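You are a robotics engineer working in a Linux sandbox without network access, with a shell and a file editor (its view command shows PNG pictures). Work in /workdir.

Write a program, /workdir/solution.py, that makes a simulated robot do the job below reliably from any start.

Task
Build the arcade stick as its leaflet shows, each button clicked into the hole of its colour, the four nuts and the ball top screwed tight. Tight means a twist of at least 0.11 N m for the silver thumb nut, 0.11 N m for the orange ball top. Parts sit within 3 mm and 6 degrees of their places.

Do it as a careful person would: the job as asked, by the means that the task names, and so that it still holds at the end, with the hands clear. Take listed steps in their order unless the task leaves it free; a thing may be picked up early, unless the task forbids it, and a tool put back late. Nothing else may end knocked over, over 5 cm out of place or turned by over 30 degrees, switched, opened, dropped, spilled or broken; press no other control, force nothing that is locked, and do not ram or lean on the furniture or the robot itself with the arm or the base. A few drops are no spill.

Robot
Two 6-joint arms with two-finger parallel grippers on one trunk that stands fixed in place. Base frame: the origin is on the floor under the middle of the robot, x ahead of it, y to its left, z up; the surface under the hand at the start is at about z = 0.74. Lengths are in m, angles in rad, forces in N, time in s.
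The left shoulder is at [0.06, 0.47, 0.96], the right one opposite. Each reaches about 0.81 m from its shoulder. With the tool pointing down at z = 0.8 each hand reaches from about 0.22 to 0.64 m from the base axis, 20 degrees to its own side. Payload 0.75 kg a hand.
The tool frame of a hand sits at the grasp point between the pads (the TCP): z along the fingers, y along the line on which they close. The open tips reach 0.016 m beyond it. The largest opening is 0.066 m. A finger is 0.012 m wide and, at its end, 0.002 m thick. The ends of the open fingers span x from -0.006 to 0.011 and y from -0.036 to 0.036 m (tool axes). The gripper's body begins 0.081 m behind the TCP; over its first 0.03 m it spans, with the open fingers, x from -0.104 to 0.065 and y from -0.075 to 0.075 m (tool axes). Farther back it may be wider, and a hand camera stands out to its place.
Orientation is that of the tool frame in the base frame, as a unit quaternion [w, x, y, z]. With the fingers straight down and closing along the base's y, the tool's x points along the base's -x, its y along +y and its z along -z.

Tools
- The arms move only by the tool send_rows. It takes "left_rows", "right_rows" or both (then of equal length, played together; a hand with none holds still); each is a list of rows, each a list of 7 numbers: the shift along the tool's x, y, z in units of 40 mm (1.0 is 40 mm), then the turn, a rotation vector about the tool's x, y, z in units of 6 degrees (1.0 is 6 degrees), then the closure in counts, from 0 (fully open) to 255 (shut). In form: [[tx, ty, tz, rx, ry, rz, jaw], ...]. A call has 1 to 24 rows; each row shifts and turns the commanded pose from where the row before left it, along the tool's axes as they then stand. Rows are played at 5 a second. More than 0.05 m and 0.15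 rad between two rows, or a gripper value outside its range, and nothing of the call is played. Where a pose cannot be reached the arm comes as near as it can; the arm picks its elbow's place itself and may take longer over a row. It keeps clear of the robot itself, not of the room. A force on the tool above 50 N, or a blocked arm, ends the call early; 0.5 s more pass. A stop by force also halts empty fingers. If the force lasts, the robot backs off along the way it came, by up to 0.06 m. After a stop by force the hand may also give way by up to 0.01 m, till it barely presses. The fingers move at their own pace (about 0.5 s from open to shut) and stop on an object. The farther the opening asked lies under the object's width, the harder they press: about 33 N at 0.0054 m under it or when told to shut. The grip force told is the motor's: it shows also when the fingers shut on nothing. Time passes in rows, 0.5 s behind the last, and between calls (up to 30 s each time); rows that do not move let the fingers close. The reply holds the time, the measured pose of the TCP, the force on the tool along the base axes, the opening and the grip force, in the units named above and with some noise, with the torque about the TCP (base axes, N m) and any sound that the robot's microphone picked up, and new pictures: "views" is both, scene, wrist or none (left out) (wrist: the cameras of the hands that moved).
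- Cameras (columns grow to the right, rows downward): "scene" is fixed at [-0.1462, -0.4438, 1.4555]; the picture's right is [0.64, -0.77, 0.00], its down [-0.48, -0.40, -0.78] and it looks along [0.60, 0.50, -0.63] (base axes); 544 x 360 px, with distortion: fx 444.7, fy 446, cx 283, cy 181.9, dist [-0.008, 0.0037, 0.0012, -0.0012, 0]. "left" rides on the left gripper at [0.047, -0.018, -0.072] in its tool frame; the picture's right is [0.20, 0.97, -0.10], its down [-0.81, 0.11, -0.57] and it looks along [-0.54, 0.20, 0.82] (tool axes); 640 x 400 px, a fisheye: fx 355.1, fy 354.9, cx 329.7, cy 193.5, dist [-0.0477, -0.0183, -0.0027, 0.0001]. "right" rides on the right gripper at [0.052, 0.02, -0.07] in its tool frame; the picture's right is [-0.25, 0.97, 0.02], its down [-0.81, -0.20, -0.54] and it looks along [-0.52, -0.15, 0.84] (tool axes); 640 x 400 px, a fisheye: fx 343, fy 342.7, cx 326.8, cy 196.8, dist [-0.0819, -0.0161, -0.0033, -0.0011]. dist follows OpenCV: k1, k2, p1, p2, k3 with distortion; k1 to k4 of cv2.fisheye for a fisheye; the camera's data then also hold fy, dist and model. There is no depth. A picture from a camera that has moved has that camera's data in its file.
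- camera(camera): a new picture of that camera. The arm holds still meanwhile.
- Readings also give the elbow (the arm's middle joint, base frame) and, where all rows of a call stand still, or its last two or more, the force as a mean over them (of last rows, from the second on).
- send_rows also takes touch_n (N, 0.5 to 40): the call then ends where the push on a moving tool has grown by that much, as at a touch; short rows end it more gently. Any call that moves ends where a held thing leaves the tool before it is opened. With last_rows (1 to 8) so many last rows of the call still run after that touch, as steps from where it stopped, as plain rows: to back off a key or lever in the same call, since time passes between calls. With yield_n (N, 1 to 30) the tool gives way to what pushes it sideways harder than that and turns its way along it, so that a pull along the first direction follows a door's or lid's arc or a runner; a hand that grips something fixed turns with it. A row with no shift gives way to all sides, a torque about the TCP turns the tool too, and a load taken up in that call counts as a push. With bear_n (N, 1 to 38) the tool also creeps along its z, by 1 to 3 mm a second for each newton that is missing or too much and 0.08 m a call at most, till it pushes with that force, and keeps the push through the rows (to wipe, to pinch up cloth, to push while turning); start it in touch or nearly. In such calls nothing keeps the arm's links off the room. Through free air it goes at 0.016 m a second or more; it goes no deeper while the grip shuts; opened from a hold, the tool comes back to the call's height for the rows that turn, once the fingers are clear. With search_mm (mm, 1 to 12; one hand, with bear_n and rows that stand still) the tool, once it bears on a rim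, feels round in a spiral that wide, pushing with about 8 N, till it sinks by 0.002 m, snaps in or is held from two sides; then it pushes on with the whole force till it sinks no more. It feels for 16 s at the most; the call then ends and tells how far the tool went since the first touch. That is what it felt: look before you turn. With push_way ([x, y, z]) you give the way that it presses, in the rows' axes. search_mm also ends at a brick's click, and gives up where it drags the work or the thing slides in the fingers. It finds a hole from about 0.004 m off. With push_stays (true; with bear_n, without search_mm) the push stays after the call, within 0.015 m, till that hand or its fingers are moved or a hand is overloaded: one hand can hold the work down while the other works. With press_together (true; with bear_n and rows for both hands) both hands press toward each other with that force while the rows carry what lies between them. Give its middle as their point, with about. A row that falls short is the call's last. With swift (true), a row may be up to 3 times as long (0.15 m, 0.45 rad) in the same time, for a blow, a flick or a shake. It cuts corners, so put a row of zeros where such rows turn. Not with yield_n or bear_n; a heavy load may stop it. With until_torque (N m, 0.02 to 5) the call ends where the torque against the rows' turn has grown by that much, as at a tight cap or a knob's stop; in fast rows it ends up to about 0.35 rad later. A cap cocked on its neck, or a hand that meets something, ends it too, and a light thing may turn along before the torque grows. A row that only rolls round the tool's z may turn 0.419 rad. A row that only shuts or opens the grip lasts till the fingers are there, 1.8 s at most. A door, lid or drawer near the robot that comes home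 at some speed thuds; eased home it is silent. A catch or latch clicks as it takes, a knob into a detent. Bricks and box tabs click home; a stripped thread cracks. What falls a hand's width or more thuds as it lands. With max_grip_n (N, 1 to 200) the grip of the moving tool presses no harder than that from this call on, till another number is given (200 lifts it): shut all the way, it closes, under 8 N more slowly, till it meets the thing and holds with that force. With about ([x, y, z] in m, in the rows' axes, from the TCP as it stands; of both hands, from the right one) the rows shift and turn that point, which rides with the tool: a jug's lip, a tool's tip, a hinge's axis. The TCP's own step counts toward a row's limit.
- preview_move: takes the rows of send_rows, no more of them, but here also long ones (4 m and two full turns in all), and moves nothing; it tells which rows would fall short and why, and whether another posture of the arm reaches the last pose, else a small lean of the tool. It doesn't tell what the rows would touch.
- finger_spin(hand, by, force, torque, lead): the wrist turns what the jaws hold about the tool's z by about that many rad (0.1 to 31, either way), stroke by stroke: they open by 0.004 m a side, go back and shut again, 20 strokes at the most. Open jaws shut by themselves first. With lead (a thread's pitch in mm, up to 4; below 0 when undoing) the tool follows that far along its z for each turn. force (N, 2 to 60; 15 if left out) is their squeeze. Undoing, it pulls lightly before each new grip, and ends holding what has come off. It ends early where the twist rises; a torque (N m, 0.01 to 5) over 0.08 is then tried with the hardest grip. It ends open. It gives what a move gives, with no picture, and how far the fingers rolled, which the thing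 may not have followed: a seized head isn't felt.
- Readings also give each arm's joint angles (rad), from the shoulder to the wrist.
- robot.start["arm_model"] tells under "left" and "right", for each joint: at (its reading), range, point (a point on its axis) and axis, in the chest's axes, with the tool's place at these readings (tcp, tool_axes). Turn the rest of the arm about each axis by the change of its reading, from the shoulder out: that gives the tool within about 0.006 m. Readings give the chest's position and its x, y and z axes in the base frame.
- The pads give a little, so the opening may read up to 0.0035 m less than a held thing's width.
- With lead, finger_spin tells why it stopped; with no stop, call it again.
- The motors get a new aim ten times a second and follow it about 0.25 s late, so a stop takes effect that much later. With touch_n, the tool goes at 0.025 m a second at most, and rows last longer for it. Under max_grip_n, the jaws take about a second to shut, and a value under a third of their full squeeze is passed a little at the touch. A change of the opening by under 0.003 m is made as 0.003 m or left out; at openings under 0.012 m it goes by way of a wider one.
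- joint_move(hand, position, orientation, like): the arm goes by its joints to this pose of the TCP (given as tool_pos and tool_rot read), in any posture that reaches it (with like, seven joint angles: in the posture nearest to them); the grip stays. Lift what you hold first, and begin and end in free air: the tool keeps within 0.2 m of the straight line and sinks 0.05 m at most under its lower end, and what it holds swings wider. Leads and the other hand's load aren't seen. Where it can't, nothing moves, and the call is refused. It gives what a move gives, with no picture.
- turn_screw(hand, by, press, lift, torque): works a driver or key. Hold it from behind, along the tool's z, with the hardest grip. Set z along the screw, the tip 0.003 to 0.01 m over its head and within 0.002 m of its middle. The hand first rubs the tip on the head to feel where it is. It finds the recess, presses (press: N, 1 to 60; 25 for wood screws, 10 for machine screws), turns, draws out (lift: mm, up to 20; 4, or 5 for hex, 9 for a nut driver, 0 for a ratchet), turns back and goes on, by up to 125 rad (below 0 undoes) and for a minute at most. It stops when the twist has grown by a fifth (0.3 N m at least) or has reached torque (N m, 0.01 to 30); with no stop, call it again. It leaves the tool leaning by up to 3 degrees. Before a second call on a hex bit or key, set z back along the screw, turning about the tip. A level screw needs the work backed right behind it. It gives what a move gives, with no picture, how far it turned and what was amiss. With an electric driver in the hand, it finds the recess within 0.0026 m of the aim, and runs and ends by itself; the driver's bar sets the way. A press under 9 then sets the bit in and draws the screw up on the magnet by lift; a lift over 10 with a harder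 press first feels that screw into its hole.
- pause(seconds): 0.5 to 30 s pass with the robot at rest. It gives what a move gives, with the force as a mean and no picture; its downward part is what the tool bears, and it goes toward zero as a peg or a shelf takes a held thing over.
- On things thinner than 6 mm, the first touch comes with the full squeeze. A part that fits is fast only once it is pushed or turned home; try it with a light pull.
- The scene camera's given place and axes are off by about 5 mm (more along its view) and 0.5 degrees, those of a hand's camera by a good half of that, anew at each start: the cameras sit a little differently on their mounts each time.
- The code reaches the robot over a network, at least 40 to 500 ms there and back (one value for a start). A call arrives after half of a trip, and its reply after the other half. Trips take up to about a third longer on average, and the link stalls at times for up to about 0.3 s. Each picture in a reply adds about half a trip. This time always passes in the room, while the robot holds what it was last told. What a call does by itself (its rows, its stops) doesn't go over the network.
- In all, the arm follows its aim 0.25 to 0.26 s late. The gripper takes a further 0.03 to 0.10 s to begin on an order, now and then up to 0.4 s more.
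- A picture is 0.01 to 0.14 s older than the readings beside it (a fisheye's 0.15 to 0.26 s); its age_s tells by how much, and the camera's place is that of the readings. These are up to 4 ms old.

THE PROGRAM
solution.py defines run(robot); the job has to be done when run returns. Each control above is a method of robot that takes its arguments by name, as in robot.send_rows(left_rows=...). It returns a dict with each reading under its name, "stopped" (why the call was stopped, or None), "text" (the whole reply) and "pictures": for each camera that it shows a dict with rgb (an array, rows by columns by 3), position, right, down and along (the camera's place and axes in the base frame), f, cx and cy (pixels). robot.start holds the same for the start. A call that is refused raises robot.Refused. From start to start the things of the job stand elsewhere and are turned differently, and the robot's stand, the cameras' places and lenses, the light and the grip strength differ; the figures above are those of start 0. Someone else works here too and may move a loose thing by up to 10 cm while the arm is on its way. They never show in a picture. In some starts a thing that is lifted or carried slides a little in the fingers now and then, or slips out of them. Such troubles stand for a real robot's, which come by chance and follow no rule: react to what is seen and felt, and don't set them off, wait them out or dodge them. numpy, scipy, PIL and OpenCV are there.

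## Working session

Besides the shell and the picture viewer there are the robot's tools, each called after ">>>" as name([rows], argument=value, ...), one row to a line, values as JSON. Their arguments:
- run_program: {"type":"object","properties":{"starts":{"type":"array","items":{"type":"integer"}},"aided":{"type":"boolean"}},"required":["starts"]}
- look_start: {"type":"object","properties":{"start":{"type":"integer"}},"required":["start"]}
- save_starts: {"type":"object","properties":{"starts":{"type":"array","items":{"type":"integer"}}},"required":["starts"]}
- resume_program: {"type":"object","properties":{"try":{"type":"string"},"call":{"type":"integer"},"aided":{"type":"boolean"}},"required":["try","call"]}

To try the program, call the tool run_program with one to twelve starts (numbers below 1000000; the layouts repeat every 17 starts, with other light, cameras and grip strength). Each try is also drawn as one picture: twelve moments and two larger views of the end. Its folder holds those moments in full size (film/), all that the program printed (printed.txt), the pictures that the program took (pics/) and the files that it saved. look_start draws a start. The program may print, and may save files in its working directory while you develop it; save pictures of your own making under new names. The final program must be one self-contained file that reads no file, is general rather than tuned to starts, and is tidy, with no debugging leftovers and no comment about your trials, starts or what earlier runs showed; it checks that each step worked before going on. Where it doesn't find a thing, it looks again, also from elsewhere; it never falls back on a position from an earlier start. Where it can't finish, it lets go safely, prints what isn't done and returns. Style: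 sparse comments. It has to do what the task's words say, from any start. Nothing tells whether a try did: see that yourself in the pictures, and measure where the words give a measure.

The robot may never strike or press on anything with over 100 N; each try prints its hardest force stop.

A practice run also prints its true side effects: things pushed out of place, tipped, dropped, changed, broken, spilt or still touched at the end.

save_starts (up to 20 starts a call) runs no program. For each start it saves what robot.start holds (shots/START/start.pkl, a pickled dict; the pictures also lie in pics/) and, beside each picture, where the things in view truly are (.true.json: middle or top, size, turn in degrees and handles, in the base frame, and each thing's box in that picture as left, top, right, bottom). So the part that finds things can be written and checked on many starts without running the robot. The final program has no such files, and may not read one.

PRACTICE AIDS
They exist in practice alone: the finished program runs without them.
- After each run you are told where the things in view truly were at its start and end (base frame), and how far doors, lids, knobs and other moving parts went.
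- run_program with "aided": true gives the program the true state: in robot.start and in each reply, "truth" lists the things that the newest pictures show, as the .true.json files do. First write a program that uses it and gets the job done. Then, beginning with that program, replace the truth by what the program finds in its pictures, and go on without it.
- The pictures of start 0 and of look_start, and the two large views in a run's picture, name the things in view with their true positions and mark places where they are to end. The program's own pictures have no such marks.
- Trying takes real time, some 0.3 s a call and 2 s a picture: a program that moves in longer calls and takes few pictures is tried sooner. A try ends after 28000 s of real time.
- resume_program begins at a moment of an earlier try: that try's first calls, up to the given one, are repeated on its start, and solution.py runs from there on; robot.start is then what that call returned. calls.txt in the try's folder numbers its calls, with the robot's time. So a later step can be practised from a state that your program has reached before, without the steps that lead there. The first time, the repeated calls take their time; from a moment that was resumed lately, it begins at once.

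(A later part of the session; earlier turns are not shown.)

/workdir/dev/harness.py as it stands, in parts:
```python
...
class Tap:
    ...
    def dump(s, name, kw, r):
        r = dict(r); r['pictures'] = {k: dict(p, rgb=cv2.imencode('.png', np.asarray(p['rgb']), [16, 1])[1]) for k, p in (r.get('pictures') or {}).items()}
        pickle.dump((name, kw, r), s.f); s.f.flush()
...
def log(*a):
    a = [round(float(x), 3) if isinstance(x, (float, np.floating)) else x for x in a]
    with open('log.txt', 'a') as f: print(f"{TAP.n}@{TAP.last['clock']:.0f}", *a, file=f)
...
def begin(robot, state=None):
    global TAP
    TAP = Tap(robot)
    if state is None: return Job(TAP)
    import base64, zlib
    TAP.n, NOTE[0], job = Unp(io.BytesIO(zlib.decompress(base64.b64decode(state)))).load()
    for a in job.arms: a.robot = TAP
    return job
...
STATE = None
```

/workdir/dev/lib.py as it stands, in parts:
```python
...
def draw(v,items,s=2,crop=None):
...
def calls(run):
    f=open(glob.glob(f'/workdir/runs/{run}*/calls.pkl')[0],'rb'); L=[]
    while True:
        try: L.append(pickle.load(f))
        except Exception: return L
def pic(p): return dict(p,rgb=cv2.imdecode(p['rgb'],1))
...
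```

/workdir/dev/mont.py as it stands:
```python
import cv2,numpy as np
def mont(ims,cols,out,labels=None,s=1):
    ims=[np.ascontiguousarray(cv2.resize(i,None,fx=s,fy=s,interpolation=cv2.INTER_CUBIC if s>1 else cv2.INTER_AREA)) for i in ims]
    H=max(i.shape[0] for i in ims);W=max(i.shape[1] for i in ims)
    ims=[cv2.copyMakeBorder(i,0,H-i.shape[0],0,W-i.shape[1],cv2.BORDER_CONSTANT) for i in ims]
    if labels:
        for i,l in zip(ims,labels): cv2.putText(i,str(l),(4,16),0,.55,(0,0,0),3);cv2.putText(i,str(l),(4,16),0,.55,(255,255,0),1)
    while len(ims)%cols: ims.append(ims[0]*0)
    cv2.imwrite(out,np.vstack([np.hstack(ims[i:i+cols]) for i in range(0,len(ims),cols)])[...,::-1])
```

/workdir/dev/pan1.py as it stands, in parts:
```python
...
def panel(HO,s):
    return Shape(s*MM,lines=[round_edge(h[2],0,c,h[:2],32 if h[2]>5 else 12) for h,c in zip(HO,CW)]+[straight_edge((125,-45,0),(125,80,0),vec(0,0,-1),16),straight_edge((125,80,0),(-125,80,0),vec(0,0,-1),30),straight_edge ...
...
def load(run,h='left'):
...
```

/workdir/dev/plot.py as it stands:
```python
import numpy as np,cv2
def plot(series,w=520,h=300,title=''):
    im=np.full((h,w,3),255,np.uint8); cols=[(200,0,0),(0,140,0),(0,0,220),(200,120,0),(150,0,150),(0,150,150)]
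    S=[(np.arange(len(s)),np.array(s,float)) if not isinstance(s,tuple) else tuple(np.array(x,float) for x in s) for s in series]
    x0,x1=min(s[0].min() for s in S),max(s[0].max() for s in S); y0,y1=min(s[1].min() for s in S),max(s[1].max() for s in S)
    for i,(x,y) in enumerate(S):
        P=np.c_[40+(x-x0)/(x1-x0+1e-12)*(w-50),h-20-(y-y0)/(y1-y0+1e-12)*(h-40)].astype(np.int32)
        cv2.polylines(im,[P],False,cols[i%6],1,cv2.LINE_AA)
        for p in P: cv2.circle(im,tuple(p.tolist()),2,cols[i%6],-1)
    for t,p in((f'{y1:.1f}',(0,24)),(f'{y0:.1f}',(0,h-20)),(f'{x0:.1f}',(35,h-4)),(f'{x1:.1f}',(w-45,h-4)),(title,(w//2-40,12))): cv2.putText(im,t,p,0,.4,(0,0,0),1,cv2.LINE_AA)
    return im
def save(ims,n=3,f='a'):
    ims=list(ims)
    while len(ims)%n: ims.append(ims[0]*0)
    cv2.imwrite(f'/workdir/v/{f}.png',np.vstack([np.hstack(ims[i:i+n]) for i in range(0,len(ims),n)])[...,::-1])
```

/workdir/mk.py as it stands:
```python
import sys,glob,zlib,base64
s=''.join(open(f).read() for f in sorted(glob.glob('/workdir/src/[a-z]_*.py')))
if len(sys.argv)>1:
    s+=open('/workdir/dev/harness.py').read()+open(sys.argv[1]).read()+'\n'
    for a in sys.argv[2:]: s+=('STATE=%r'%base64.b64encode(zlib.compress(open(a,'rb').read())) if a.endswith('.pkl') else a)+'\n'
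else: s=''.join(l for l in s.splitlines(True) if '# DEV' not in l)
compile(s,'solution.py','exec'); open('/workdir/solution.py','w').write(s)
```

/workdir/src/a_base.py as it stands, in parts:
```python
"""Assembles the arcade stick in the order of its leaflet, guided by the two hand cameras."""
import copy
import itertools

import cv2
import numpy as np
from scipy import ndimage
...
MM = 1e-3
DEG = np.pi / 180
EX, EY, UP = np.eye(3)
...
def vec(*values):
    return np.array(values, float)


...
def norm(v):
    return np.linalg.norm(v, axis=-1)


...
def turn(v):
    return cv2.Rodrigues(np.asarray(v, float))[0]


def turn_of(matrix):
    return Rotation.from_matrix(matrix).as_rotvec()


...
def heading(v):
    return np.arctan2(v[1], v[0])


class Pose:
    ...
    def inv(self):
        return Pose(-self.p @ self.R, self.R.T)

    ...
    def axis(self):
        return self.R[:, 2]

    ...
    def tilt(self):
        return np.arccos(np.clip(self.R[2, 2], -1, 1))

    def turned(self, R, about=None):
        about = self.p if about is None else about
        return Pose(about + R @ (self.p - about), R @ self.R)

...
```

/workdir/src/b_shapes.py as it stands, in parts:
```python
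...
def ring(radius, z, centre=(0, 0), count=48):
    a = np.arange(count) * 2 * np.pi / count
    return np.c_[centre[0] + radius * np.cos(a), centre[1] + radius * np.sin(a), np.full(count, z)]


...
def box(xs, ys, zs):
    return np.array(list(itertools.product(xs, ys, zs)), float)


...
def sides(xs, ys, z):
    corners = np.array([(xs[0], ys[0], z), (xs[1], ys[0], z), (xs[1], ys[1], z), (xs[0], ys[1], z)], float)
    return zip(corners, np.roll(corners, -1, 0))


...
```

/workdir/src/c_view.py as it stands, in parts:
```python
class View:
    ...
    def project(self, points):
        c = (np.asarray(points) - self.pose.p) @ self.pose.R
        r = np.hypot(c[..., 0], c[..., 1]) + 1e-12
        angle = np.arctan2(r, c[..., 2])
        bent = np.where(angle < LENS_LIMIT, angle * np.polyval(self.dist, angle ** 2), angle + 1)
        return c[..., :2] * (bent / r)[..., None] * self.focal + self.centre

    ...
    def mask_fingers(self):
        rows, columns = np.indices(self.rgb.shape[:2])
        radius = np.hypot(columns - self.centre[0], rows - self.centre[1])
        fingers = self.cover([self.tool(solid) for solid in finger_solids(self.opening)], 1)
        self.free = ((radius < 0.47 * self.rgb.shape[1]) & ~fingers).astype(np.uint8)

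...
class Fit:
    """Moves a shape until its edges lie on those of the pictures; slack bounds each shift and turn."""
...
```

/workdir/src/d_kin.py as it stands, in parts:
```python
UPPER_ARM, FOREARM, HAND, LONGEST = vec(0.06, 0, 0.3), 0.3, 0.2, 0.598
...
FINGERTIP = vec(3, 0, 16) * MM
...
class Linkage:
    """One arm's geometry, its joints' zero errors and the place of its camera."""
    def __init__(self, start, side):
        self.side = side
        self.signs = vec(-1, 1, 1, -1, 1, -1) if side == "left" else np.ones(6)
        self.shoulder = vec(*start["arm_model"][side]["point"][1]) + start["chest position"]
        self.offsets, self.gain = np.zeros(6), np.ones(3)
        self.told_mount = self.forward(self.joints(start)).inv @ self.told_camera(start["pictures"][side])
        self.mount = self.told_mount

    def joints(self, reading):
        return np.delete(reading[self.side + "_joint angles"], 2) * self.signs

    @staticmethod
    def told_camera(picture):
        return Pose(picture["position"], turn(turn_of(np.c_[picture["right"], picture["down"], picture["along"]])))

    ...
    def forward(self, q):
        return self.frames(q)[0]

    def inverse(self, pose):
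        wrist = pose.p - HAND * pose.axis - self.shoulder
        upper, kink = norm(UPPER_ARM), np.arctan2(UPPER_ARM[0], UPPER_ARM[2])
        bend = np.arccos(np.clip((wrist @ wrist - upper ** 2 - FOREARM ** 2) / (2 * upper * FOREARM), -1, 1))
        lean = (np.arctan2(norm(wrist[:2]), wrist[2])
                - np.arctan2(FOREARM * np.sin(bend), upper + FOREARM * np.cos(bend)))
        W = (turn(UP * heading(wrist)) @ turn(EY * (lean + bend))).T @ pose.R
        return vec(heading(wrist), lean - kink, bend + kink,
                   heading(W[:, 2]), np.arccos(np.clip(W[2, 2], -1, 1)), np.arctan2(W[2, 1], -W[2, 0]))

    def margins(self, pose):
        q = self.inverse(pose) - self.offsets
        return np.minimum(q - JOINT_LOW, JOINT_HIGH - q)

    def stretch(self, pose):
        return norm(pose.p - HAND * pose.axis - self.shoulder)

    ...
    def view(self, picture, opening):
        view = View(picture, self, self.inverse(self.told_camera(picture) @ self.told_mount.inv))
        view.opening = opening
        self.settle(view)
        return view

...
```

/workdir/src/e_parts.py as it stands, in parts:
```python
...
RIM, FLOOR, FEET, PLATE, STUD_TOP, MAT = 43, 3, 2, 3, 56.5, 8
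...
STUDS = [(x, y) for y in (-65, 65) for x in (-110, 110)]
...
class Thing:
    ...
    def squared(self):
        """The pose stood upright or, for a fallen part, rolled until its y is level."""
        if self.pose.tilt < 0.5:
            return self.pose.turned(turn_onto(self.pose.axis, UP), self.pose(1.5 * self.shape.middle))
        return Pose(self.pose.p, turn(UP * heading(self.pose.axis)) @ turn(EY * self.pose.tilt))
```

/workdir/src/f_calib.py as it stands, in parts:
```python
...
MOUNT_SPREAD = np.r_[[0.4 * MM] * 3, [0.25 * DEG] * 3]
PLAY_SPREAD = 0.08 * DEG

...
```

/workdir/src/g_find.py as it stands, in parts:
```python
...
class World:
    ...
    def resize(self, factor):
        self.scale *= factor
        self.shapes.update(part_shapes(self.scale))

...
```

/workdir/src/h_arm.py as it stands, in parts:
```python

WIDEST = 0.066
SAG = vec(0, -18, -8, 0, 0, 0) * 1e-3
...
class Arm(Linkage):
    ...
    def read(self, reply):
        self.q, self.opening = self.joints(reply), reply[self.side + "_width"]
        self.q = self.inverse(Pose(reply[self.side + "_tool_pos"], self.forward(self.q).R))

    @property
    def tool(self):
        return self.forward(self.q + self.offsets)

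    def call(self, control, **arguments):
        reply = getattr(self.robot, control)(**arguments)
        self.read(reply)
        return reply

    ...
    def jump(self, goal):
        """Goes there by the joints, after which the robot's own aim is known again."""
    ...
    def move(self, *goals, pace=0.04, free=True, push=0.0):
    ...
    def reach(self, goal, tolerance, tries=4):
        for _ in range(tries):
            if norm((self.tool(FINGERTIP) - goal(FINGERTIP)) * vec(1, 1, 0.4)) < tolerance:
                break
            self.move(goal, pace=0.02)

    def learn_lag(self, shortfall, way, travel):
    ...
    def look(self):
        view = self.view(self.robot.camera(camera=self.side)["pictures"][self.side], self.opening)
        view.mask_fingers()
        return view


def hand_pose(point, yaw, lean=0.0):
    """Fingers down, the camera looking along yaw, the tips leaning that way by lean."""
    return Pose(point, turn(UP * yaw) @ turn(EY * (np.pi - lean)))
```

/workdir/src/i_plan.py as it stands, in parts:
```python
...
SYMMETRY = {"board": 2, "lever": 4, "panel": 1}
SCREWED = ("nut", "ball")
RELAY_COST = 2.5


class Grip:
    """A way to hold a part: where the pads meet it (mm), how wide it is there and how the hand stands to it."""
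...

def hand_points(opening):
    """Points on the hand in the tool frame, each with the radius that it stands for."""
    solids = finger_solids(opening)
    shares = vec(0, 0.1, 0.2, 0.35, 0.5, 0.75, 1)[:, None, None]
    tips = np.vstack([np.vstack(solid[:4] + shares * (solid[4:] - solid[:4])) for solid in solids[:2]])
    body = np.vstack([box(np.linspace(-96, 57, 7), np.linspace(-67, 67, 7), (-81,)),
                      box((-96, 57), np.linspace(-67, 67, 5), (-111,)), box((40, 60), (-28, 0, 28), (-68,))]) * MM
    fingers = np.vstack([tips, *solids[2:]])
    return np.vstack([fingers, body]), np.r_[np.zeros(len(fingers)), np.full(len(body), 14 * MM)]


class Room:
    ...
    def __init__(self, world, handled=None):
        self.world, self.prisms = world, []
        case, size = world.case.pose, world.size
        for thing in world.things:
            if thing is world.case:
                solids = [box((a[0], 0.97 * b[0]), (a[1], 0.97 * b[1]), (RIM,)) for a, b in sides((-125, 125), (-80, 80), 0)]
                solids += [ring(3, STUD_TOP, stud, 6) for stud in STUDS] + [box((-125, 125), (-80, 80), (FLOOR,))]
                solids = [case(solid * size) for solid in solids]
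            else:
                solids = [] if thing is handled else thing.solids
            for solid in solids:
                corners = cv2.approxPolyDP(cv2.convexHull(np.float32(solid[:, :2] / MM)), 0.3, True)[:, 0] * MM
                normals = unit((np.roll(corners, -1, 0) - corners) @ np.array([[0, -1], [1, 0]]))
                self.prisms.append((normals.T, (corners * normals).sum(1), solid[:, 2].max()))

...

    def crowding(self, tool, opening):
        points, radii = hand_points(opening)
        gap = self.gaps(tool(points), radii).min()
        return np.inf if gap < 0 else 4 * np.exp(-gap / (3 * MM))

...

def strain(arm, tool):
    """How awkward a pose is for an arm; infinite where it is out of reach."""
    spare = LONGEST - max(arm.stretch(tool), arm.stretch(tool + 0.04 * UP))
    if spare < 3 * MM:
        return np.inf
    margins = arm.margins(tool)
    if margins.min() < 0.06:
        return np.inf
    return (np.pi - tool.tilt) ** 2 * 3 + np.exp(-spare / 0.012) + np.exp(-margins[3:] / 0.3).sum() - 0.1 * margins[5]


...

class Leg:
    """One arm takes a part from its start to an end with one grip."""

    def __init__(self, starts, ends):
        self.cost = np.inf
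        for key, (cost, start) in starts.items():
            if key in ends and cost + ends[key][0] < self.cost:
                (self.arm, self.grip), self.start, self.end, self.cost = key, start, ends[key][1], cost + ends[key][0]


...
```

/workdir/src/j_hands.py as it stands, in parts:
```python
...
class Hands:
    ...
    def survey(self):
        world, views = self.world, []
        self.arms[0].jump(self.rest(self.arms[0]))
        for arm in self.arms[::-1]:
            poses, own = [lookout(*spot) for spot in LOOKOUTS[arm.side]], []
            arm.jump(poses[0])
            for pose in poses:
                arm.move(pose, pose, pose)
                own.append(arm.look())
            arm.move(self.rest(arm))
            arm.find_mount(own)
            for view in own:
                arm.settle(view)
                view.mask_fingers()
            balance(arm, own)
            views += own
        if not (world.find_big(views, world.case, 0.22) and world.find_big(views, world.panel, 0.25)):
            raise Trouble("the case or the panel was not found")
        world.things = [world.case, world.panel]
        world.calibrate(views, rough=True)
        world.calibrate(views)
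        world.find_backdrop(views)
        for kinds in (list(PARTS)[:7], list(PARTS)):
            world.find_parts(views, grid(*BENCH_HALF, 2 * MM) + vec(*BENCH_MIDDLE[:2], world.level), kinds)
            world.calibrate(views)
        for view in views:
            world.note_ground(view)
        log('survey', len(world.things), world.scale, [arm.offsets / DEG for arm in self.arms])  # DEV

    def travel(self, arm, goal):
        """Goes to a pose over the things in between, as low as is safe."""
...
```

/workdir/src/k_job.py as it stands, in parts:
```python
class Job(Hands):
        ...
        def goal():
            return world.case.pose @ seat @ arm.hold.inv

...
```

>>> run_program(starts=[104,114], aided=true)

```text
start 104: the program crashed; ended at 176 s after 108 calls; force stops 0; side effects: as lever is still touched; picture: runs/013_start104/film.png
truly, at the start (base frame, m): encoder board middle [0.546, -0.125, 0.752], turned -89.0 degrees; lever unit middle [0.617, -0.15, 0.779], turned -62.0 degrees; control panel middle [0.429, 0.424, 0.754], turned 2.0 degrees; shaft sleeve middle [0.469, 0.032, 0.754], turned -132.0 degrees; dust washer middle [0.316, 0.148, 0.748], turned -118.0 degrees; silver thumb nut middle [0.268, 0.354, 0.746], turned 44.0 degrees; silver thumb nut middle [0.323, 0.197, 0.746], turned -133.0 degrees; silver thumb nut middle [0.358, 0.236, 0.746], turned -114.0 degrees; silver thumb nut middle [0.35, 0.178, 0.746], turned 84.0 degrees; red arcade button middle [0.52, -0.204, 0.745], turned -169.0 degrees; red arcade button middle [0.4, 0.009, 0.753], turned -163.0 degrees; yellow arcade button middle [0.339, 0.068, 0.753], turned -70.0 degrees; yellow arcade button middle [0.368, -0.055, 0.753],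 turned -29.0 degrees; green arcade button middle [0.312, 0.022, 0.753], turned -5.0 degrees; green arcade button middle [0.456, -0.143, 0.753], turned 80.0 degrees; blue arcade button middle [0.41, -0.275, 0.745], turned 142.0 degrees
truly, at the end (base frame, m): encoder board middle [0.462, 0.141, 0.754], turned 91.0 degrees; lever unit middle [0.461, 0.241, 0.79], turned -89.0 degrees; control panel middle [0.429, 0.424, 0.754], turned 2.0 degrees; shaft sleeve middle [0.469, 0.032, 0.754], turned -132.0 degrees; dust washer middle [0.316, 0.148, 0.748], turned -118.0 degrees; silver thumb nut middle [0.268, 0.354, 0.746], turned 44.0 degrees; silver thumb nut middle [0.323, 0.197, 0.746], turned -133.0 degrees; silver thumb nut middle [0.358, 0.236, 0.746], turned -114.0 degrees; silver thumb nut middle [0.35, 0.178, 0.746], turned 84.0 degrees; red arcade button middle [0.52, -0.204, 0.745], turned -169.0 degrees; red arcade button middle [0.4, 0.009, 0.753], turned -163.0 degrees; yellow arcade button middle [0.339, 0.068, 0.753], turned -70.0 degrees; yellow arcade button middle [0.368, -0.055, 0.753], turned -29.0 degrees; green arcade button middle [0.312, 0.022, 0.753], turned -5.0 degrees; green arcade button middle [0.456, -0.143, 0.753], turned 80.0 degrees; blue arcade button middle [0.41, -0.275, 0.745], turned 142.0 degrees
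Traceback (most recent call last):
  File "solution.py", line 1461, in run
    arm,seat=job.fetch(t,Pose(vec(*p)*W.size)); job.lower(arm,seat,entry); job.let_go(arm)
                                                ~~~~~~~~~^^^^^^^^^^^^^^^^
  File "solution.py", line 1379, in lower
    raise Trouble("the case is not where it was")
<run_path>.Trouble: the case is not where it was

start 114: the program crashed; ended at 137 s after 71 calls; force stops 0; side effects: as board is still touched; picture: runs/013_start114/film.png
truly, at the start (base frame, m): encoder board middle [0.546, -0.156, 0.751], turned 141.0 degrees; lever unit middle [0.618, 0.128, 0.778], turned 22.0 degrees; control panel middle [0.475, 0.399, 0.753], turned -1.0 degrees; shaft sleeve middle [0.326, 0.293, 0.753], turned -112.0 degrees; dust washer middle [0.342, 0.127, 0.747], turned 68.0 degrees; silver thumb nut middle [0.305, 0.205, 0.745], turned 75.0 degrees; silver thumb nut middle [0.306, 0.287, 0.745], turned 176.0 degrees; silver thumb nut middle [0.389, 0.292, 0.745], turned 10.0 degrees; silver thumb nut middle [0.372, 0.191, 0.745], turned 100.0 degrees; red arcade button middle [0.35, 0.018, 0.752], turned 96.0 degrees; red arcade button middle [0.287, -0.045, 0.752], turned -160.0 degrees; yellow arcade button middle [0.381, -0.058, 0.752], turned -25.0 degrees; yellow arcade button middle [0.409, -0.007, 0.752], turned 107.0 degrees; green arcade button middle [0.454, -0.084, 0.752], turned -5.0 degrees; green arcade button middle [0.296, 0.043, 0.752], turned 129.0 degrees; blue arcade button middle [0.364, -0.194, 0.752], turned -173.0 degrees
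truly, at the end (base frame, m): encoder board middle [0.335, -0.114, 0.744], turned 90.0 degrees; lever unit middle [0.618, 0.128, 0.778], turned 22.0 degrees; control panel middle [0.475, 0.399, 0.753], turned -1.0 degrees; shaft sleeve middle [0.326, 0.293, 0.753], turned -112.0 degrees; dust washer middle [0.342, 0.127, 0.747], turned 68.0 degrees; silver thumb nut middle [0.305, 0.205, 0.745], turned 75.0 degrees; silver thumb nut middle [0.306, 0.287, 0.745], turned 176.0 degrees; silver thumb nut middle [0.372, 0.191, 0.745], turned 100.0 degrees; red arcade button middle [0.35, 0.018, 0.752], turned 96.0 degrees; red arcade button middle [0.287, -0.045, 0.752], turned -160.0 degrees; yellow arcade button middle [0.381, -0.058, 0.752], turned -25.0 degrees; yellow arcade button middle [0.409, -0.007, 0.752], turned 107.0 degrees; green arcade button middle [0.454, -0.084, 0.752], turned -5.0 degrees; green arcade button middle [0.296, 0.043, 0.752], turned 129.0 degrees; blue arcade button middle [0.364, -0.194, 0.752], turned -173.0 degrees; blue arcade button middle [0.288, -0.187, 0.752], turned -51.0 degrees
Traceback (most recent call last):
  File "solution.py", line 1461, in run
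    arm,seat=job.fetch(t,Pose(vec(*p)*W.size)); job.lower(arm,seat,entry); job.let_go(arm)
             ~~~~~~~~~^^^^^^^^^^^^^^^^^^^^^^^^
  File "solution.py", line 1358, in fetch
    self.pick(leg.arm, thing, leg.grip)
    ~~~~~~~~~^^^^^^^^^^^^^^^^^^^^^^^^^^
  File "solution.py", line 1318, in pick
    raise Trouble(f"the fingers missed the {thing.kind}")
<run_path>.Trouble: the fingers missed the board
```

```bash
cd /workdir && cat runs/013_start104/log.txt runs/013_start114/log.txt; cat > dev/n.py <<'E'
import sys,glob,cv2,numpy as np
ims=[]
for a in sys.argv[1:]:
    if '_' in a: d=glob.glob('/workdir/runs/'+a.replace('_','_start')+'*')[0]; continue
    ims.append(cv2.imread(f'{d}/n{int(a):03d}.jpg'))
n=1 if len(ims)==1 else 2 if len(ims)<=4 else 3; f={1:.8,2:.5,3:.4}[n]
ims=[cv2.resize(i,None,fx=f,fy=f,interpolation=3) for i in ims]
while len(ims)%n: ims.append(ims[0]*0)
cv2.imwrite('/workdir/v/a.png',np.vstack([np.hstack(ims[i:i+n]) for i in range(0,len(ims),n)]))
E
```

```text
45@65 survey 20 0.954 [array([ 0.03, -0.06, -0.2 ,  0.03, -0.02,  5.33]), array([ 0.6 ,  0.37, -0.63, -1.5 , -0.03,  1.02])]
45@65 CHECKPOINT 61
45@65 LEG board right -12 False [ 547.13 -125.04  748.18] [ 331.   -115.    739.79]
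47@85    #1 refind board 0.88/0.93 [ 0.13 -0.31 -0.7 ] [ 0.2 -0.1  0.1] 0.877
51@89 gripped board 27.4 28.633 [ 0.34 -0.73  0.46]
53@91    #2 hold board 0.78/0.76 [-0.04  1.15  0.83] [-0.1  0.  -0.1]
58@102 LEG board left 16 True [ 330.54 -114.05  739.79] [464.17 139.99 749.33]
61@111    #3 refind board 0.82/0.98 [0.6  0.45 0.28] [-0.  -0.3  0.1] 0.82
64@115 gripped board 40.9 41.995 [-1.58 -1.61  1.36]
66@116    #4 hold board 0.67/0.61 [-2.07  1.91  5.45] [ 1.   1.7 -0.6]
68@120    #5 hold board 0.63/0.62 [ 3.29  0.41 -2.55] [ 1.4 -1.9  2.2]
68@120    #6 work case 0.65/0.66 [-0.68  1.31 -1.59] [-0.   0.2 -0.1]
73@124    #7 hold board 0.66/0.62 [ 1.51  0.4  -1.16] [-0.2 -0.8 -0.7]
73@124    #8 work case 0.55/0.41 [0.84 0.18 2.33] [-0.1 -0.1 -0.2]
76@127  hover [-0.38  0.08  9.93]
77@128  down [0.03 0.16 1.02]
81@132    #9 work case 0.71/0.56 [ 0.31 -0.85 -0.21] [-0.1 -0.1  0.2]
81@132    #10 inspect board 0.86/1.00 [ 0.13 -0.91 -0.76] [ 0.2 -0.7 -0.1]
81@132 SEAT board [-0.25 -0.32  0.35] [0.35 0.31 0.14]
81@132 CHECKPOINT 113
81@132 LEG lever right 24 False [ 618.66 -150.4   740.27] [316.   -34.   739.79]
84@141    #11 refind lever 0.71/0.81 [ 0.91  0.26 -1.57] [ 0.  -0.4  0.2] 0.708
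89@146 gripped lever 7.7 8.59 [-0.23  0.35  0.23]
91@147    #12 hold lever 0.64/0.65 [-0.91 -0.18  0.7 ] [0.1 0.1 0.2]
96@157 LEG lever left 0 True [316.83 -34.53 739.79] [462.13 243.6  744.8 ]
99@166    #13 refind lever 0.53/0.97 [ 0.63 -0.66 -3.27] [-0.7 -6.6  1.2] 0.531
102@169 gripped lever 7.6 8.59 [-0.68 -0.47  1.78]
104@170    #14 hold lever 0.69/0.62 [-0.63  0.19  3.68] [-1.2 -2.2 -1.8]
106@174    #15 hold lever 0.78/0.63 [-0.34  0.29  1.44] [-1.1 -2.8  0.1]
106@174    #16 work case 0.65/0.22 [ 1.78 -1.55 -5.44] [-0.5 -0.5 -0.1]
108@176    #17 hold lever 0.70/0.63 [-0.07  0.05 -0.14] [-0.5 -0.1 -0. ]
108@176    #18 work case 0.48/0.26 [ 1.48 -0.11  2.59] [-0.   0.2  0.1]
45@76 survey 20 0.962 [array([-1.91,  0.56, -0.35,  4.98,  0.43,  0.24]), array([ 1.53,  0.24,  0.32, -4.21, -0.23,  1.3 ])]
45@76 CHECKPOINT 65
45@76 LEG board right 0 False [ 543.67 -156.12  744.07] [ 331.   -115.    735.82]
48@97    #1 refind board 0.83/1.00 [-1.92  0.6  -0.9 ] [-0.1 -0.2  0.1] 0.829
52@103 gripped board 27.9 28.869 [ 0.11 -0.91 -0.29]
54@105    #2 hold board 0.80/0.80 [-0.25 -0.1   0.19] [ 0.3  0.6 -0.1]
59@114 LEG board left 24 True [ 331.82 -114.04  735.82] [483.85 107.45 745.44]
63@127    #3 refind board 0.85/0.90 [-1.73 -1.21  2.05] [-0.1 -0.  -0.2] 0.852
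70@136 gripped board 33.3 28.869 [ 1.12 -1.07  2.39]
```

```bash
cd /workdir && python3 dev/n.py 013_104 2 4 8 13 16 18
```

```text
(no output)
```

View /workdir/v/a.png

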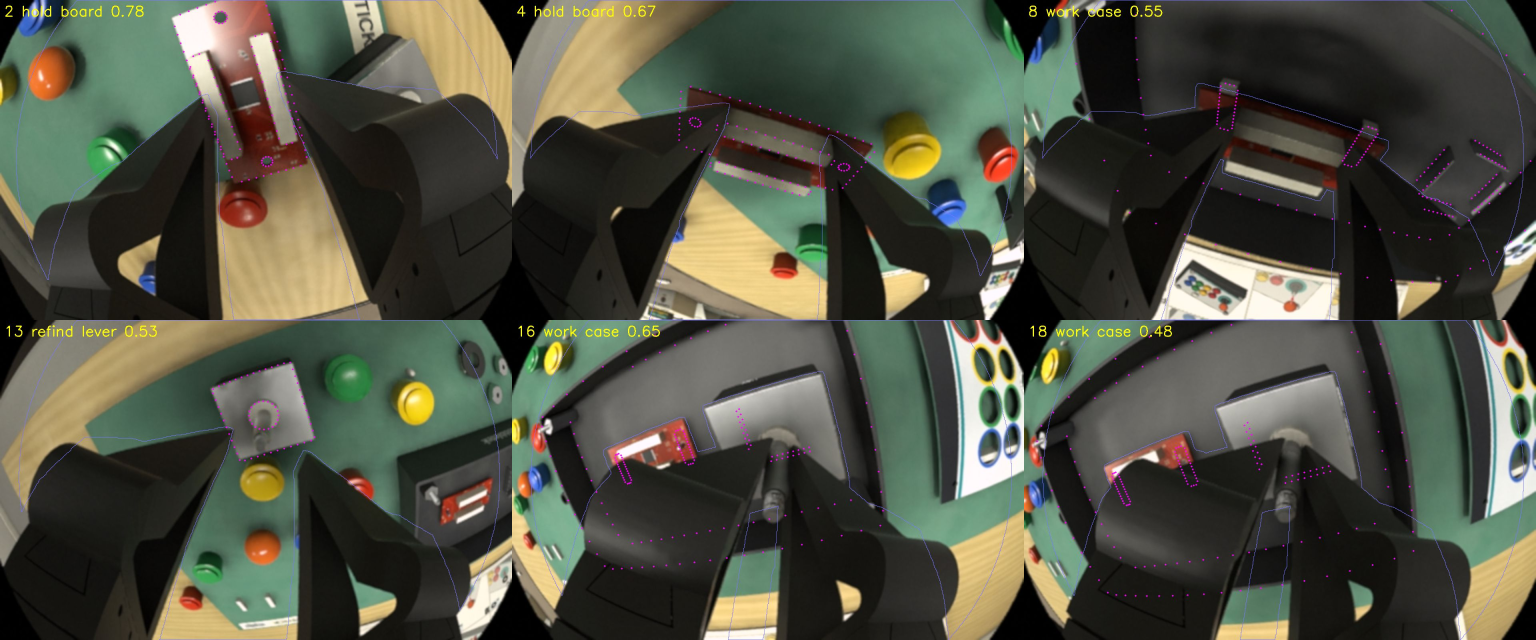

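```bash
cd /workdir && cat > dev/x4.py <<'E'
def run(robot):
    job=begin(robot,STATE); W=job.world; a=job.arms[0]; rng=np.random.default_rng(0); n=0
    while n<22:
        p=W.panel.pose(vec(rng.uniform(-60,60),rng.uniform(-20,40),0)*MM)
        g=hand_pose(p,rng.uniform(-2,2),rng.uniform(-.2,.5))@Pose(-rng.uniform(.07,.14)*UP)
        if not np.isfinite(strain(a,g)): continue
        n+=1; job.travel(a,g); a.look(); a.call('pause',seconds=.6); a.look()
        a.move(g.turned(turn(rng.normal(0,.02,3)))+rng.normal(0,4,3)*MM); a.call('pause',seconds=.5); a.look()
E
python3 mk.py dev/x4.py runs/013_start104/state45.pkl
```

```text
(no output)
```

>>> resume_program(try="013_start104", call=45)

```text
start 104: the program ran to its end; ended at 238 s after 160 calls; force stops 0; side effects: none; picture: runs/014_start104/film.png
truly, at the start (base frame, m): encoder board middle [0.546, -0.125, 0.752], turned -89.0 degrees; lever unit middle [0.617, -0.15, 0.779], turned -62.0 degrees; control panel middle [0.429, 0.424, 0.754], turned 2.0 degrees; shaft sleeve middle [0.469, 0.032, 0.754], turned -132.0 degrees; dust washer middle [0.316, 0.148, 0.748], turned -118.0 degrees; silver thumb nut middle [0.268, 0.354, 0.746], turned 44.0 degrees; silver thumb nut middle [0.323, 0.197, 0.746], turned -133.0 degrees; silver thumb nut middle [0.358, 0.236, 0.746], turned -114.0 degrees; silver thumb nut middle [0.35, 0.178, 0.746], turned 84.0 degrees; red arcade button middle [0.52, -0.204, 0.745], turned -169.0 degrees; red arcade button middle [0.4, 0.009, 0.753], turned -163.0 degrees; yellow arcade button middle [0.339, 0.068, 0.753], turned -70.0 degrees; yellow arcade button middle [0.368, -0.055, 0.753], turned -29.0 degrees; green arcade button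 middle [0.312, 0.022, 0.753], turned -5.0 degrees; green arcade button middle [0.456, -0.143, 0.753], turned 80.0 degrees; blue arcade button middle [0.41, -0.275, 0.745], turned 142.0 degrees
truly, at the end (base frame, m): encoder board middle [0.546, -0.125, 0.752], turned -89.0 degrees; lever unit middle [0.617, -0.15, 0.779], turned -62.0 degrees; control panel middle [0.429, 0.424, 0.754], turned 2.0 degrees; shaft sleeve middle [0.469, 0.032, 0.754], turned -132.0 degrees; dust washer middle [0.316, 0.148, 0.748], turned -118.0 degrees; silver thumb nut middle [0.268, 0.354, 0.746], turned 44.0 degrees; silver thumb nut middle [0.323, 0.197, 0.746], turned -133.0 degrees; silver thumb nut middle [0.358, 0.236, 0.746], turned -114.0 degrees; silver thumb nut middle [0.35, 0.178, 0.746], turned 84.0 degrees; red arcade button middle [0.52, -0.204, 0.745], turned -169.0 degrees; red arcade button middle [0.4, 0.009, 0.753], turned -163.0 degrees; yellow arcade button middle [0.339, 0.068, 0.753], turned -70.0 degrees; yellow arcade button middle [0.368, -0.055, 0.753], turned -29.0 degrees; green arcade button middle [0.312, 0.022, 0.753], turned -5.0 degrees; green arcade button middle [0.456, -0.143, 0.753], turned 80.0 degrees; blue arcade button middle [0.41, -0.275, 0.745], turned 142.0 degrees
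```

```bash
cd /workdir/dev && cat >> lib.py <<'E'
class Unp(pickle.Unpickler):
    def persistent_load(s,n): return globals()[n]
def state(run,n): return Unp(open(glob.glob(f'/workdir/runs/{run}*/state{n}.pkl')[0],'rb')).load()[2]
E
cat > t.py <<'E'
from lib import *
job=state('013_start104',45); W=job.world; a=job.arms[0]; R=[]
for name,kw,r in calls('014')[1:]:
    if name=='camera':
        v=a.view(pic(r['pictures']['left']),.066); v.mask_fingers()
        f=Fit([v],W.panel.shape,W.panel.pose,[5*MM]*3+[.03]*3,(12,7,4,2,2))
        c=v.tool.p+v.tool.axis*(W.panel.pose.p[2]-v.tool.p[2])/v.tool.axis[2]
        e=(f.pose(W.panel.pose.inv(c))-c)/MM; true=W.panel.pose@f.pose.inv@v.pose
        R.append((v.joints,true.p,true.R,e,turn_of(f.pose.R@W.panel.pose.R.T)/DEG,(a.inverse(true@a.mount.inv)-a.offsets-v.joints)*1e3,f.support,(v.tool.p-a.tool.p)/MM))
    else: a.read(r)
for i in range(0,len(R),3): print(R[i+1][0].round(1),R[i+1][3].round(1),R[i+1][4],'early',(R[i][3]-R[i+1][3]).round(1),'next',(R[i+2][3]-R[i+1][3]).round(1),'rd',R[i][7].round(1),round(R[i+1][6],2))
pickle.dump(R,open('/tmp/R.pkl','wb'))
E
python3 t.py
```

```text
[-0.3  0.3  1.9  0.2  1.   1.3] [ 0.2 -0.   0.9] [ 0.03 -0.26  0.05] early [-0.1  0.1 -0.8] next [ 0.2 -0.1 -0.1] rd [-0.7  0.3  0.3] 0.84
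[ 0.2  0.2  2.1 -0.3  1.   2.2] [-0.   0.3  0.7] [ 0.08 -0.2   0.05] early [-0.8 -0.7 -0.9] next [0.4 0.1 0.1] rd [-0.8 -0.   0. ] 0.83
[-0.1  0.2  1.9  0.   1.  -0.7] [0.1 0.5 1. ] [-0.38 -0.14 -0.03] early [ 0. -0.  0.] next [-0.2  0.1  0.1] rd [ 0.2 -0.7  0.1] 0.9
[-0.   0.2  2.  -0.1  0.9  0.7] [0.3 0.4 0.9] [-0.08 -0.1  -0.  ] early [-0.4  0.  -0.6] next [ 0.1 -0.1 -0. ] rd [-0.4 -0.5 -0. ] 0.88
[ 0.1  0.2  2.2 -0.4  0.7  1.4] [0.4 0.3 1. ] [-0.03 -0.13  0.03] early [ 0.1 -0.4 -0.9] next [ 0.1  0.4 -0.2] rd [-0.5 -0.5  0.2] 0.85
[-0.1  0.2  2.1 -0.1  0.8 -1.3] [-0.2  1.   0.6] [-0.19 -0.18  0.05] early [ 0.2 -0.1 -0.7] next [ 0.1 -0.2 -0.2] rd [0.7 0.  0.3] 0.82
[-0.1  0.2  2.   0.1  1.1  0.3] [0.4 0.2 0.4] [-0.06 -0.2   0.03] early [-0.2  0.  -0.4] next [0.1 0.2 0.1] rd [-0.4 -0.9  0.2] 0.82
[-0.1  0.   2.2  0.   0.7 -0.2] [0.4 0.6 0.8] [-0.2  -0.13 -0.04] early [-0. -0.  0.] next [-0.3 -0.1  0.1] rd [ 0.4 -0.8  0.1] 0.86
[ 0.2  0.6  1.4 -0.3  1.4  2.2] [0.5 0.5 1. ] [ 0.11 -0.15 -0.02] early [-1.1 -0.3 -0.5] next [-0.1 -0.   0.1] rd [-0.7  0.1 -0. ] 0.88
[-0.   0.1  2.1 -0.   0.9 -1.8] [-0.2  0.5  0.6] [-0.15 -0.19  0.1 ] early [-1.4 -0.1 -1.5] next [0.  0.1 0.1] rd [ 0.3  0.3 -0.2] 0.83
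[-0.3  0.2  1.9  0.2  1.  -1.5] [-0.   0.2  1.1] [-0.27 -0.16  0.  ] early [ 0.1 -0.  -0. ] next [ 0.1  0.  -0.1] rd [ 0.7 -0.4 -0.3] 0.84
[ 0.2  0.2  2.2 -0.7  0.7  1.6] [0.3 0.6 1.1] [-0.07 -0.1  -0.01] early [ 0.1 -0.3 -1.3] next [ 0.1  0.1 -0.2] rd [-0.7 -0.5  0.1] 0.87
[-0.3  0.1  2.5  0.9  0.5 -1.7] [0.  0.6 0.7] [-0.24 -0.13 -0.01] early [-1.2 -0.4 -0.7] next [-0.1 -0.1  0.2] rd [ 0.3 -0.5 -0.1] 0.85
[-0.2  0.2  2.  -0.   1.  -0.9] [0.2 0.3 0.7] [-0.25 -0.14 -0.01] early [-0.1  0.  -0.2] next [0.  0.1 0.2] rd [ 0.6 -0.6 -0.3] 0.84
[-0.   0.3  2.   0.   0.9 -1.2] [0.  0.7 0.7] [-0.19 -0.12  0.05] early [-0.3  0.1 -1. ] next [0.  0.2 0.1] rd [ 0.8 -0.4  0. ] 0.86
[-0.3  0.1  2.1  0.3  1.  -1.8] [-0.2  0.4  0.5] [-0.23 -0.22  0.03] early [-0.7  0.2  0.1] next [-0.1  0.1  0.2] rd [ 0.8 -0.  -0.1] 0.82
[-0.   0.1  2.4 -0.5  0.4  0.7] [0.1 0.6 0.9] [-0.15 -0.12 -0.05] early [-0.1 -0.2 -0.9] next [ 0.3 -0.2  0.1] rd [-0.5 -0.7 -0.2] 0.87
[-0.6  0.3  2.   0.6  1.  -2.1] [-0.1 -0.   0.8] [-0.21 -0.17 -0.04] early [-0. -0.  0.] next [-0.3 -0.1 -0.2] rd [ 0.8 -0.3  0.3] 0.82
[-0.2  0.3  2.1  0.1  0.5 -0.4] [0.2 0.6 1.1] [-0.24  0.   -0.02] early [-1.1  0.1 -1.5] next [-0.1 -0.1  0.2] rd [-0.1 -0.8 -0.1] 0.89
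[-0.4  0.3  2.2  0.7  0.8 -2. ] [-0.1  0.5  0.6] [-0.25 -0.17  0.03] early [ 0.1 -0.  -0.3] next [-0.2  0.   0.1] rd [ 0.7 -0.4  0.1] 0.84
[-0.2  0.3  2.   0.1  0.9 -1.2] [0.1 0.5 1.1] [-0.23 -0.12  0.02] early [ 0.1 -0.   0.1] next [-0.  -0.1 -0. ] rd [ 0.5 -0.4  0.4] 0.85
[-0.3  0.6  1.4  0.3  1.3 -2.4] [-0.   0.1  0.8] [-0.14 -0.25 -0.03] early [-0.6  0.1 -0.8] next [0.1 0.  0. ] rd [0.7 0.2 0. ] 0.87
```

```bash
cd /workdir/dev && cat > t.py <<'E'
from lib import *
for run in('013_start104','013_start114'):
  C=calls(run); S=C[0][2]
  for side in('left','right'):
    a=Linkage(S,side); A=[];b=[]
    for n,kw,r in C:
        if side+'_tool_pos' in r and (side+'_rows' in kw or n=='start'):
            P=a.forward(a.joints(r)); A.append(np.c_[np.eye(3),P.R]); b.append((r[side+'_tool_pos']-P.p)/MM)
    x=np.linalg.lstsq(np.vstack(A),np.hstack(b),rcond=None)[0]; print(side,a.shoulder/MM,b[0],x,(np.hstack(b)-np.vstack(A)@x).reshape(-1,3).std(0))
    print((Pose(S[side+'_tool_pos'],a.forward(a.joints(S)).R).inv@a.told_camera(S['pictures'][side])).p/MM, {k:v for k,v in S['pictures'][side].items() if k not in('rgb','dist','cx','cy','f','fy')})
E
python3 t.py
```

```text
left [ 60.  470.  959.9] [-0.2   0.57 -0.34] [-0.39  0.09  0.72 -0.14  0.08  0.13] [0.27 0.24 0.35]
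[ 46.4  -12.24 -71.65] {'position': array([0.31, 0.21, 1.07]), 'right': array([-0.29,  0.96, -0.04]), 'down': array([0.81, 0.27, 0.53]), 'along': array([ 0.51,  0.12, -0.85]), 'model': 'fisheye', 'age_s': 0.224}
right [  60.  -470.   959.9] [-0.55 -0.65  0.4 ] [-0.19 -0.33  0.34 -0.1  -0.   -0.1 ] [0.34 0.26 0.34]
[ 49.67   8.99 -74.09] {'position': array([ 0.28, -0.11,  1.06]), 'right': array([0.26, 0.96, 0.07]), 'down': array([ 0.72, -0.24,  0.65]), 'along': array([ 0.64, -0.12, -0.76]), 'model': 'fisheye', 'age_s': 0.182}
left [ 60.1 470.  960. ] [-0.19  0.15  0.46] [-0.51  0.21  0.45 -0.18  0.01  0.02] [0.26 0.22 0.36]
[ 44.35 -15.33 -70.41] {'position': array([0.28, 0.13, 1.08]), 'right': array([-0.2 ,  0.98,  0.01]), 'down': array([0.74, 0.14, 0.66]), 'along': array([ 0.64,  0.14, -0.75]), 'model': 'fisheye', 'age_s': 0.21}
right [  60.1 -470.   960. ] [ 0.14 -0.64  0.39] [-0.31 -0.28  0.22 -0.02  0.   -0.18] [0.28 0.31 0.32]
[ 45.28  14.95 -71.15] {'position': array([ 0.28, -0.13,  1.12]), 'right': array([ 0.23,  0.97, -0.06]), 'down': array([ 0.83, -0.16,  0.53]), 'along': array([ 0.5 , -0.17, -0.85]), 'model': 'fisheye', 'age_s': 0.201}
```

```bash
cd /workdir
python3 - <<'E'
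import re
s=open('src/a_base.py').read()
s=s.replace('import copy\nimport itertools\n','import copy\nimport functools\nimport itertools\nimport time\n')
s=s.replace('return np.arctan2(v[1], v[0])','return np.arctan2(v[..., 1], v[..., 0])')
s=s.replace('return self.R[:, 2]','return self.R[..., 2]').replace('self.R[2, 2], -1, 1','self.R[..., 2, 2], -1, 1')
open('src/a_base.py','w').write(s)
s=open('src/d_kin.py').read()
s=s.replace('self.told_mount = self.forward(self.joints(start)).inv','self.told_mount = self.told_tool(start).inv')
s=s.replace('''    def joints(self, reading):
        return np.delete(reading[self.side + "_joint angles"], 2) * self.signs
''','''    def told_tool(self, reading):
        joints = np.delete(reading[self.side + "_joint angles"], 2) * self.signs
        return Pose(reading[self.side + "_tool_pos"], self.forward(joints).R)
''')
a=s.index('    def inverse('); b=s.index('    def margins(')
s=s[:a]+'''    def inverse(self, pose):
        wrist = pose.p - HAND * pose.axis - self.shoulder
        upper, kink = norm(UPPER_ARM), np.arctan2(UPPER_ARM[0], UPPER_ARM[2])
        bend = np.arccos(np.clip((norm(wrist) ** 2 - upper ** 2 - FOREARM ** 2) / (2 * upper * FOREARM), -1, 1))
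        lean = (np.arctan2(norm(wrist[..., :2]), wrist[..., 2])
                - np.arctan2(FOREARM * np.sin(bend), upper + FOREARM * np.cos(bend)))
        W = Rotation.from_euler("ZY", np.stack([heading(wrist), lean + bend], -1)).inv().as_matrix() @ pose.R
        return np.stack([heading(wrist), lean - kink, bend + kink, heading(W[..., 2]),
                         np.arccos(np.clip(W[..., 2, 2], -1, 1)), np.arctan2(W[..., 2, 1], -W[..., 2, 0])], -1)

'''+s[b:]
open('src/d_kin.py','w').write(s)
s=open('src/h_arm.py').read()
s=s.replace('''        self.q, self.opening = self.joints(reply), reply[self.side + "_width"]
        self.q = self.inverse(Pose(reply[self.side + "_tool_pos"], self.forward(self.q).R))
''','''        self.q, self.opening = self.inverse(self.told_tool(reply)), reply[self.side + "_width"]
''')
s=s.replace('''        for _ in range(tries):
            if norm((self.tool(FINGERTIP) - goal(FINGERTIP)) * vec(1, 1, 0.4)) < tolerance:
                break
            self.move(goal, pace=0.02)
''','''        """Comes down on the goal until it is met; from one side the friction repeats itself."""
        for _ in range(tries):
            if norm((self.tool(FINGERTIP) - goal(FINGERTIP)) / (tolerance, tolerance, 1.5 * MM)) < 1:
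                break
            self.move(goal + 3 * MM * UP, goal, pace=0.01)
''')
s=s.replace('''        view = self.view(self.robot.camera(camera=self.side)["pictures"][self.side], self.opening)
        view.mask_fingers()
''','''        time.sleep(PICTURE_AGE)
        view = self.view(self.robot.camera(camera=self.side)["pictures"][self.side], self.opening)
        view.mask_fingers()
        self.q = view.joints
''').replace('WIDEST = 0.066','WIDEST, PICTURE_AGE = 0.066, 0.35')
open('src/h_arm.py','w').write(s)
s=open('src/f_calib.py').read().replace('PLAY_SPREAD = 0.08','PLAY_SPREAD = 0.03'); open('src/f_calib.py','w').write(s)
s=open('src/i_plan.py').read()
s=s.replace('def hand_points(','@functools.lru_cache(64)\ndef hand_points(')
a=s.index('        self.world, self.prisms'); b=s.index('    def crowding(')
s=s[:a]+'''        self.world, prisms = world, []
        for thing in world.things:
            solids = [] if thing is handled else thing.solids
            if thing is world.case:
                solids = [thing.pose(solid * world.size) for solid in CASE_PIECES]
            normals = turn(UP * thing.squared.yaw)[:2] @ ring(1, 0, count=12).T
            prisms += [(normals, (solid[:, :2] @ normals).max(0), solid[:, 2].max()) for solid in solids]
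        self.normals, self.offsets, self.tops = (np.array(column) for column in zip(*prisms))

    def gaps(self, points, radii):
        near = ((points[0, :2] @ self.normals - self.offsets).max(1) < 0.25) & (self.tops > points[:, 2].min() - 0.03)
        beside = (self.normals[near].transpose(2, 0, 1) @ points[:, :2].T - self.offsets[near].T[..., None]).max(0)
        gaps = np.maximum(beside - radii, points[:, 2] - radii / 3 - self.tops[near, None]).min(0, initial=1)
        behind = self.world.backdrop.inv(points)
        return np.min([gaps, 0.2 * behind[:, 2] - behind[:, 0] - radii + 0.01,
                       np.where(radii > 0, behind[:, 2] - 0.012, 1)], axis=0)

'''+s[b:]
a=s.index('def strain('); b=s.index('class Leg')
s=s[:a]+'''def strain(arm, tools):
    """How awkward poses are for an arm; infinite where they are out of reach."""
    spare = LONGEST - np.maximum(arm.stretch(tools), arm.stretch(tools + 0.04 * UP))
    margins = arm.margins(tools)
    cost = ((np.pi - tools.tilt) ** 2 * 3 + np.exp(-spare.clip(0) / 0.012) + np.exp(-margins[..., 3:] / 0.3).sum(-1)
            + 0.1 * (np.pi - margins[..., 5]))
    return np.where((spare > 3 * MM) & (margins.min(-1) > 0.06), cost, np.inf)


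def ways(room, arms, kind, pose, grips):
    """For each arm and grip that can hold the part at this pose: the cost, and the pose turned to suit."""
    count = SYMMETRY.get(kind, 24 if pose.tilt < 0.5 else 2)
    turns = pose.R @ np.array([turn(UP * 2 * np.pi * k / count) for k in range(count)])
    found = {}
    for arm, grip in itertools.product(arms, grips):
        costs = strain(arm, Pose(pose.p + turns @ grip.tool.p, turns @ grip.tool.R)) + grip.cost
        best = (np.inf, None)
        for k in np.argsort(costs):
            if costs[k] + 0.1 < best[0]:
                turned = Pose(pose.p, turns[k])
                best = min(best, (costs[k] + room.crowding(turned @ grip.tool, grip.opening), turned), key=first)
        if best[1] is not None:
            found[arm, grip] = best
    return found


'''+s[b:]
s=s.replace('RELAY_COST = 2.5\n','''RELAY_COST = 2.5
CASE_PIECES = ([box((a[0], 0.97 * b[0]), (a[1], 0.97 * b[1]), (RIM,)) for a, b in sides((-125, 125), (-80, 80), 0)]
               + [ring(3, STUD_TOP, stud, 6) for stud in STUDS] + [box((-125, 125), (-80, 80), (FLOOR,))])
''')
open('src/i_plan.py','w').write(s)
s=open('src/j_hands.py').read().replace('arm.move(pose, pose, pose)','arm.move(pose, pose)'); open('src/j_hands.py','w').write(s)
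E
cat > dev/x4.py <<'E'
def run(robot):
    job=begin(robot,STATE); l,r=job.arms
    l.jump(hand_pose((.36,.2,.9),0)); r.jump(hand_pose((.33,-.12,.99),90*DEG,62*DEG))
    for yaw in(0,-90,-180,90):
        l.jump(hand_pose((.33,.06,.9),yaw*DEG)); time.sleep(.5); r.look()
        l.grip(.02)
E
python3 mk.py dev/x4.py runs/013_start104/state45.pkl
```

```text
(no output)
```

>>> resume_program(try="013_start104", call=45)

```text
start 104: the program ran to its end; ended at 86 s after 14 calls; force stops 0; side effects: none; picture: runs/015_start104/film.png
truly, at the start (base frame, m): encoder board middle [0.546, -0.125, 0.752], turned -89.0 degrees; lever unit middle [0.617, -0.15, 0.779], turned -62.0 degrees; control panel middle [0.429, 0.424, 0.754], turned 2.0 degrees; shaft sleeve middle [0.469, 0.032, 0.754], turned -132.0 degrees; dust washer middle [0.316, 0.148, 0.748], turned -118.0 degrees; silver thumb nut middle [0.268, 0.354, 0.746], turned 44.0 degrees; silver thumb nut middle [0.323, 0.197, 0.746], turned -133.0 degrees; silver thumb nut middle [0.358, 0.236, 0.746], turned -114.0 degrees; silver thumb nut middle [0.35, 0.178, 0.746], turned 84.0 degrees; red arcade button middle [0.52, -0.204, 0.745], turned -169.0 degrees; red arcade button middle [0.4, 0.009, 0.753], turned -163.0 degrees; yellow arcade button middle [0.339, 0.068, 0.753], turned -70.0 degrees; yellow arcade button middle [0.368, -0.055, 0.753], turned -29.0 degrees; green arcade button middle [0.312, 0.022, 0.753], turned -5.0 degrees; green arcade button middle [0.456, -0.143, 0.753], turned 80.0 degrees; blue arcade button middle [0.41, -0.275, 0.745], turned 142.0 degrees
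truly, at the end (base frame, m): encoder board middle [0.546, -0.125, 0.752], turned -89.0 degrees; lever unit middle [0.617, -0.15, 0.779], turned -62.0 degrees; control panel middle [0.429, 0.424, 0.754], turned 2.0 degrees; shaft sleeve middle [0.469, 0.032, 0.754], turned -132.0 degrees; dust washer middle [0.316, 0.148, 0.748], turned -118.0 degrees; silver thumb nut middle [0.268, 0.354, 0.746], turned 44.0 degrees; silver thumb nut middle [0.323, 0.197, 0.746], turned -133.0 degrees; silver thumb nut middle [0.358, 0.236, 0.746], turned -114.0 degrees; silver thumb nut middle [0.35, 0.178, 0.746], turned 84.0 degrees; red arcade button middle [0.52, -0.204, 0.745], turned -169.0 degrees; red arcade button middle [0.4, 0.009, 0.753], turned -163.0 degrees; yellow arcade button middle [0.339, 0.068, 0.753], turned -70.0 degrees; yellow arcade button middle [0.368, -0.055, 0.753], turned -29.0 degrees; green arcade button middle [0.312, 0.022, 0.753], turned -5.0 degrees; green arcade button middle [0.456, -0.143, 0.753], turned 80.0 degrees; blue arcade button middle [0.41, -0.275, 0.745], turned 142.0 degrees
```

```bash
cd /workdir/dev && cat > t.py <<'E'
from lib import *
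from plot import save
job=state('013_start104',45); l,a=job.arms; ims=[]
for name,kw,r in calls('015')[1:]:
    if name=='camera':
        v=a.view(pic(r['pictures']['right']),.066); v.rgb=255*(v.rgb/255)**.55
        P,rad=hand_points(l.opening)
        im=draw(v,[(P,l.tool)],2)
        cv2.circle(im,tuple((v.project(l.tool(l.mount.p))*2).astype(int).tolist()),5,(255,0,0),-1)
        ims.append(im[::-1,::-1][:,250:1030].copy())
    else: l.read(r)
save(ims,2)
E
python3 t.py
```

```text
(no output)
```

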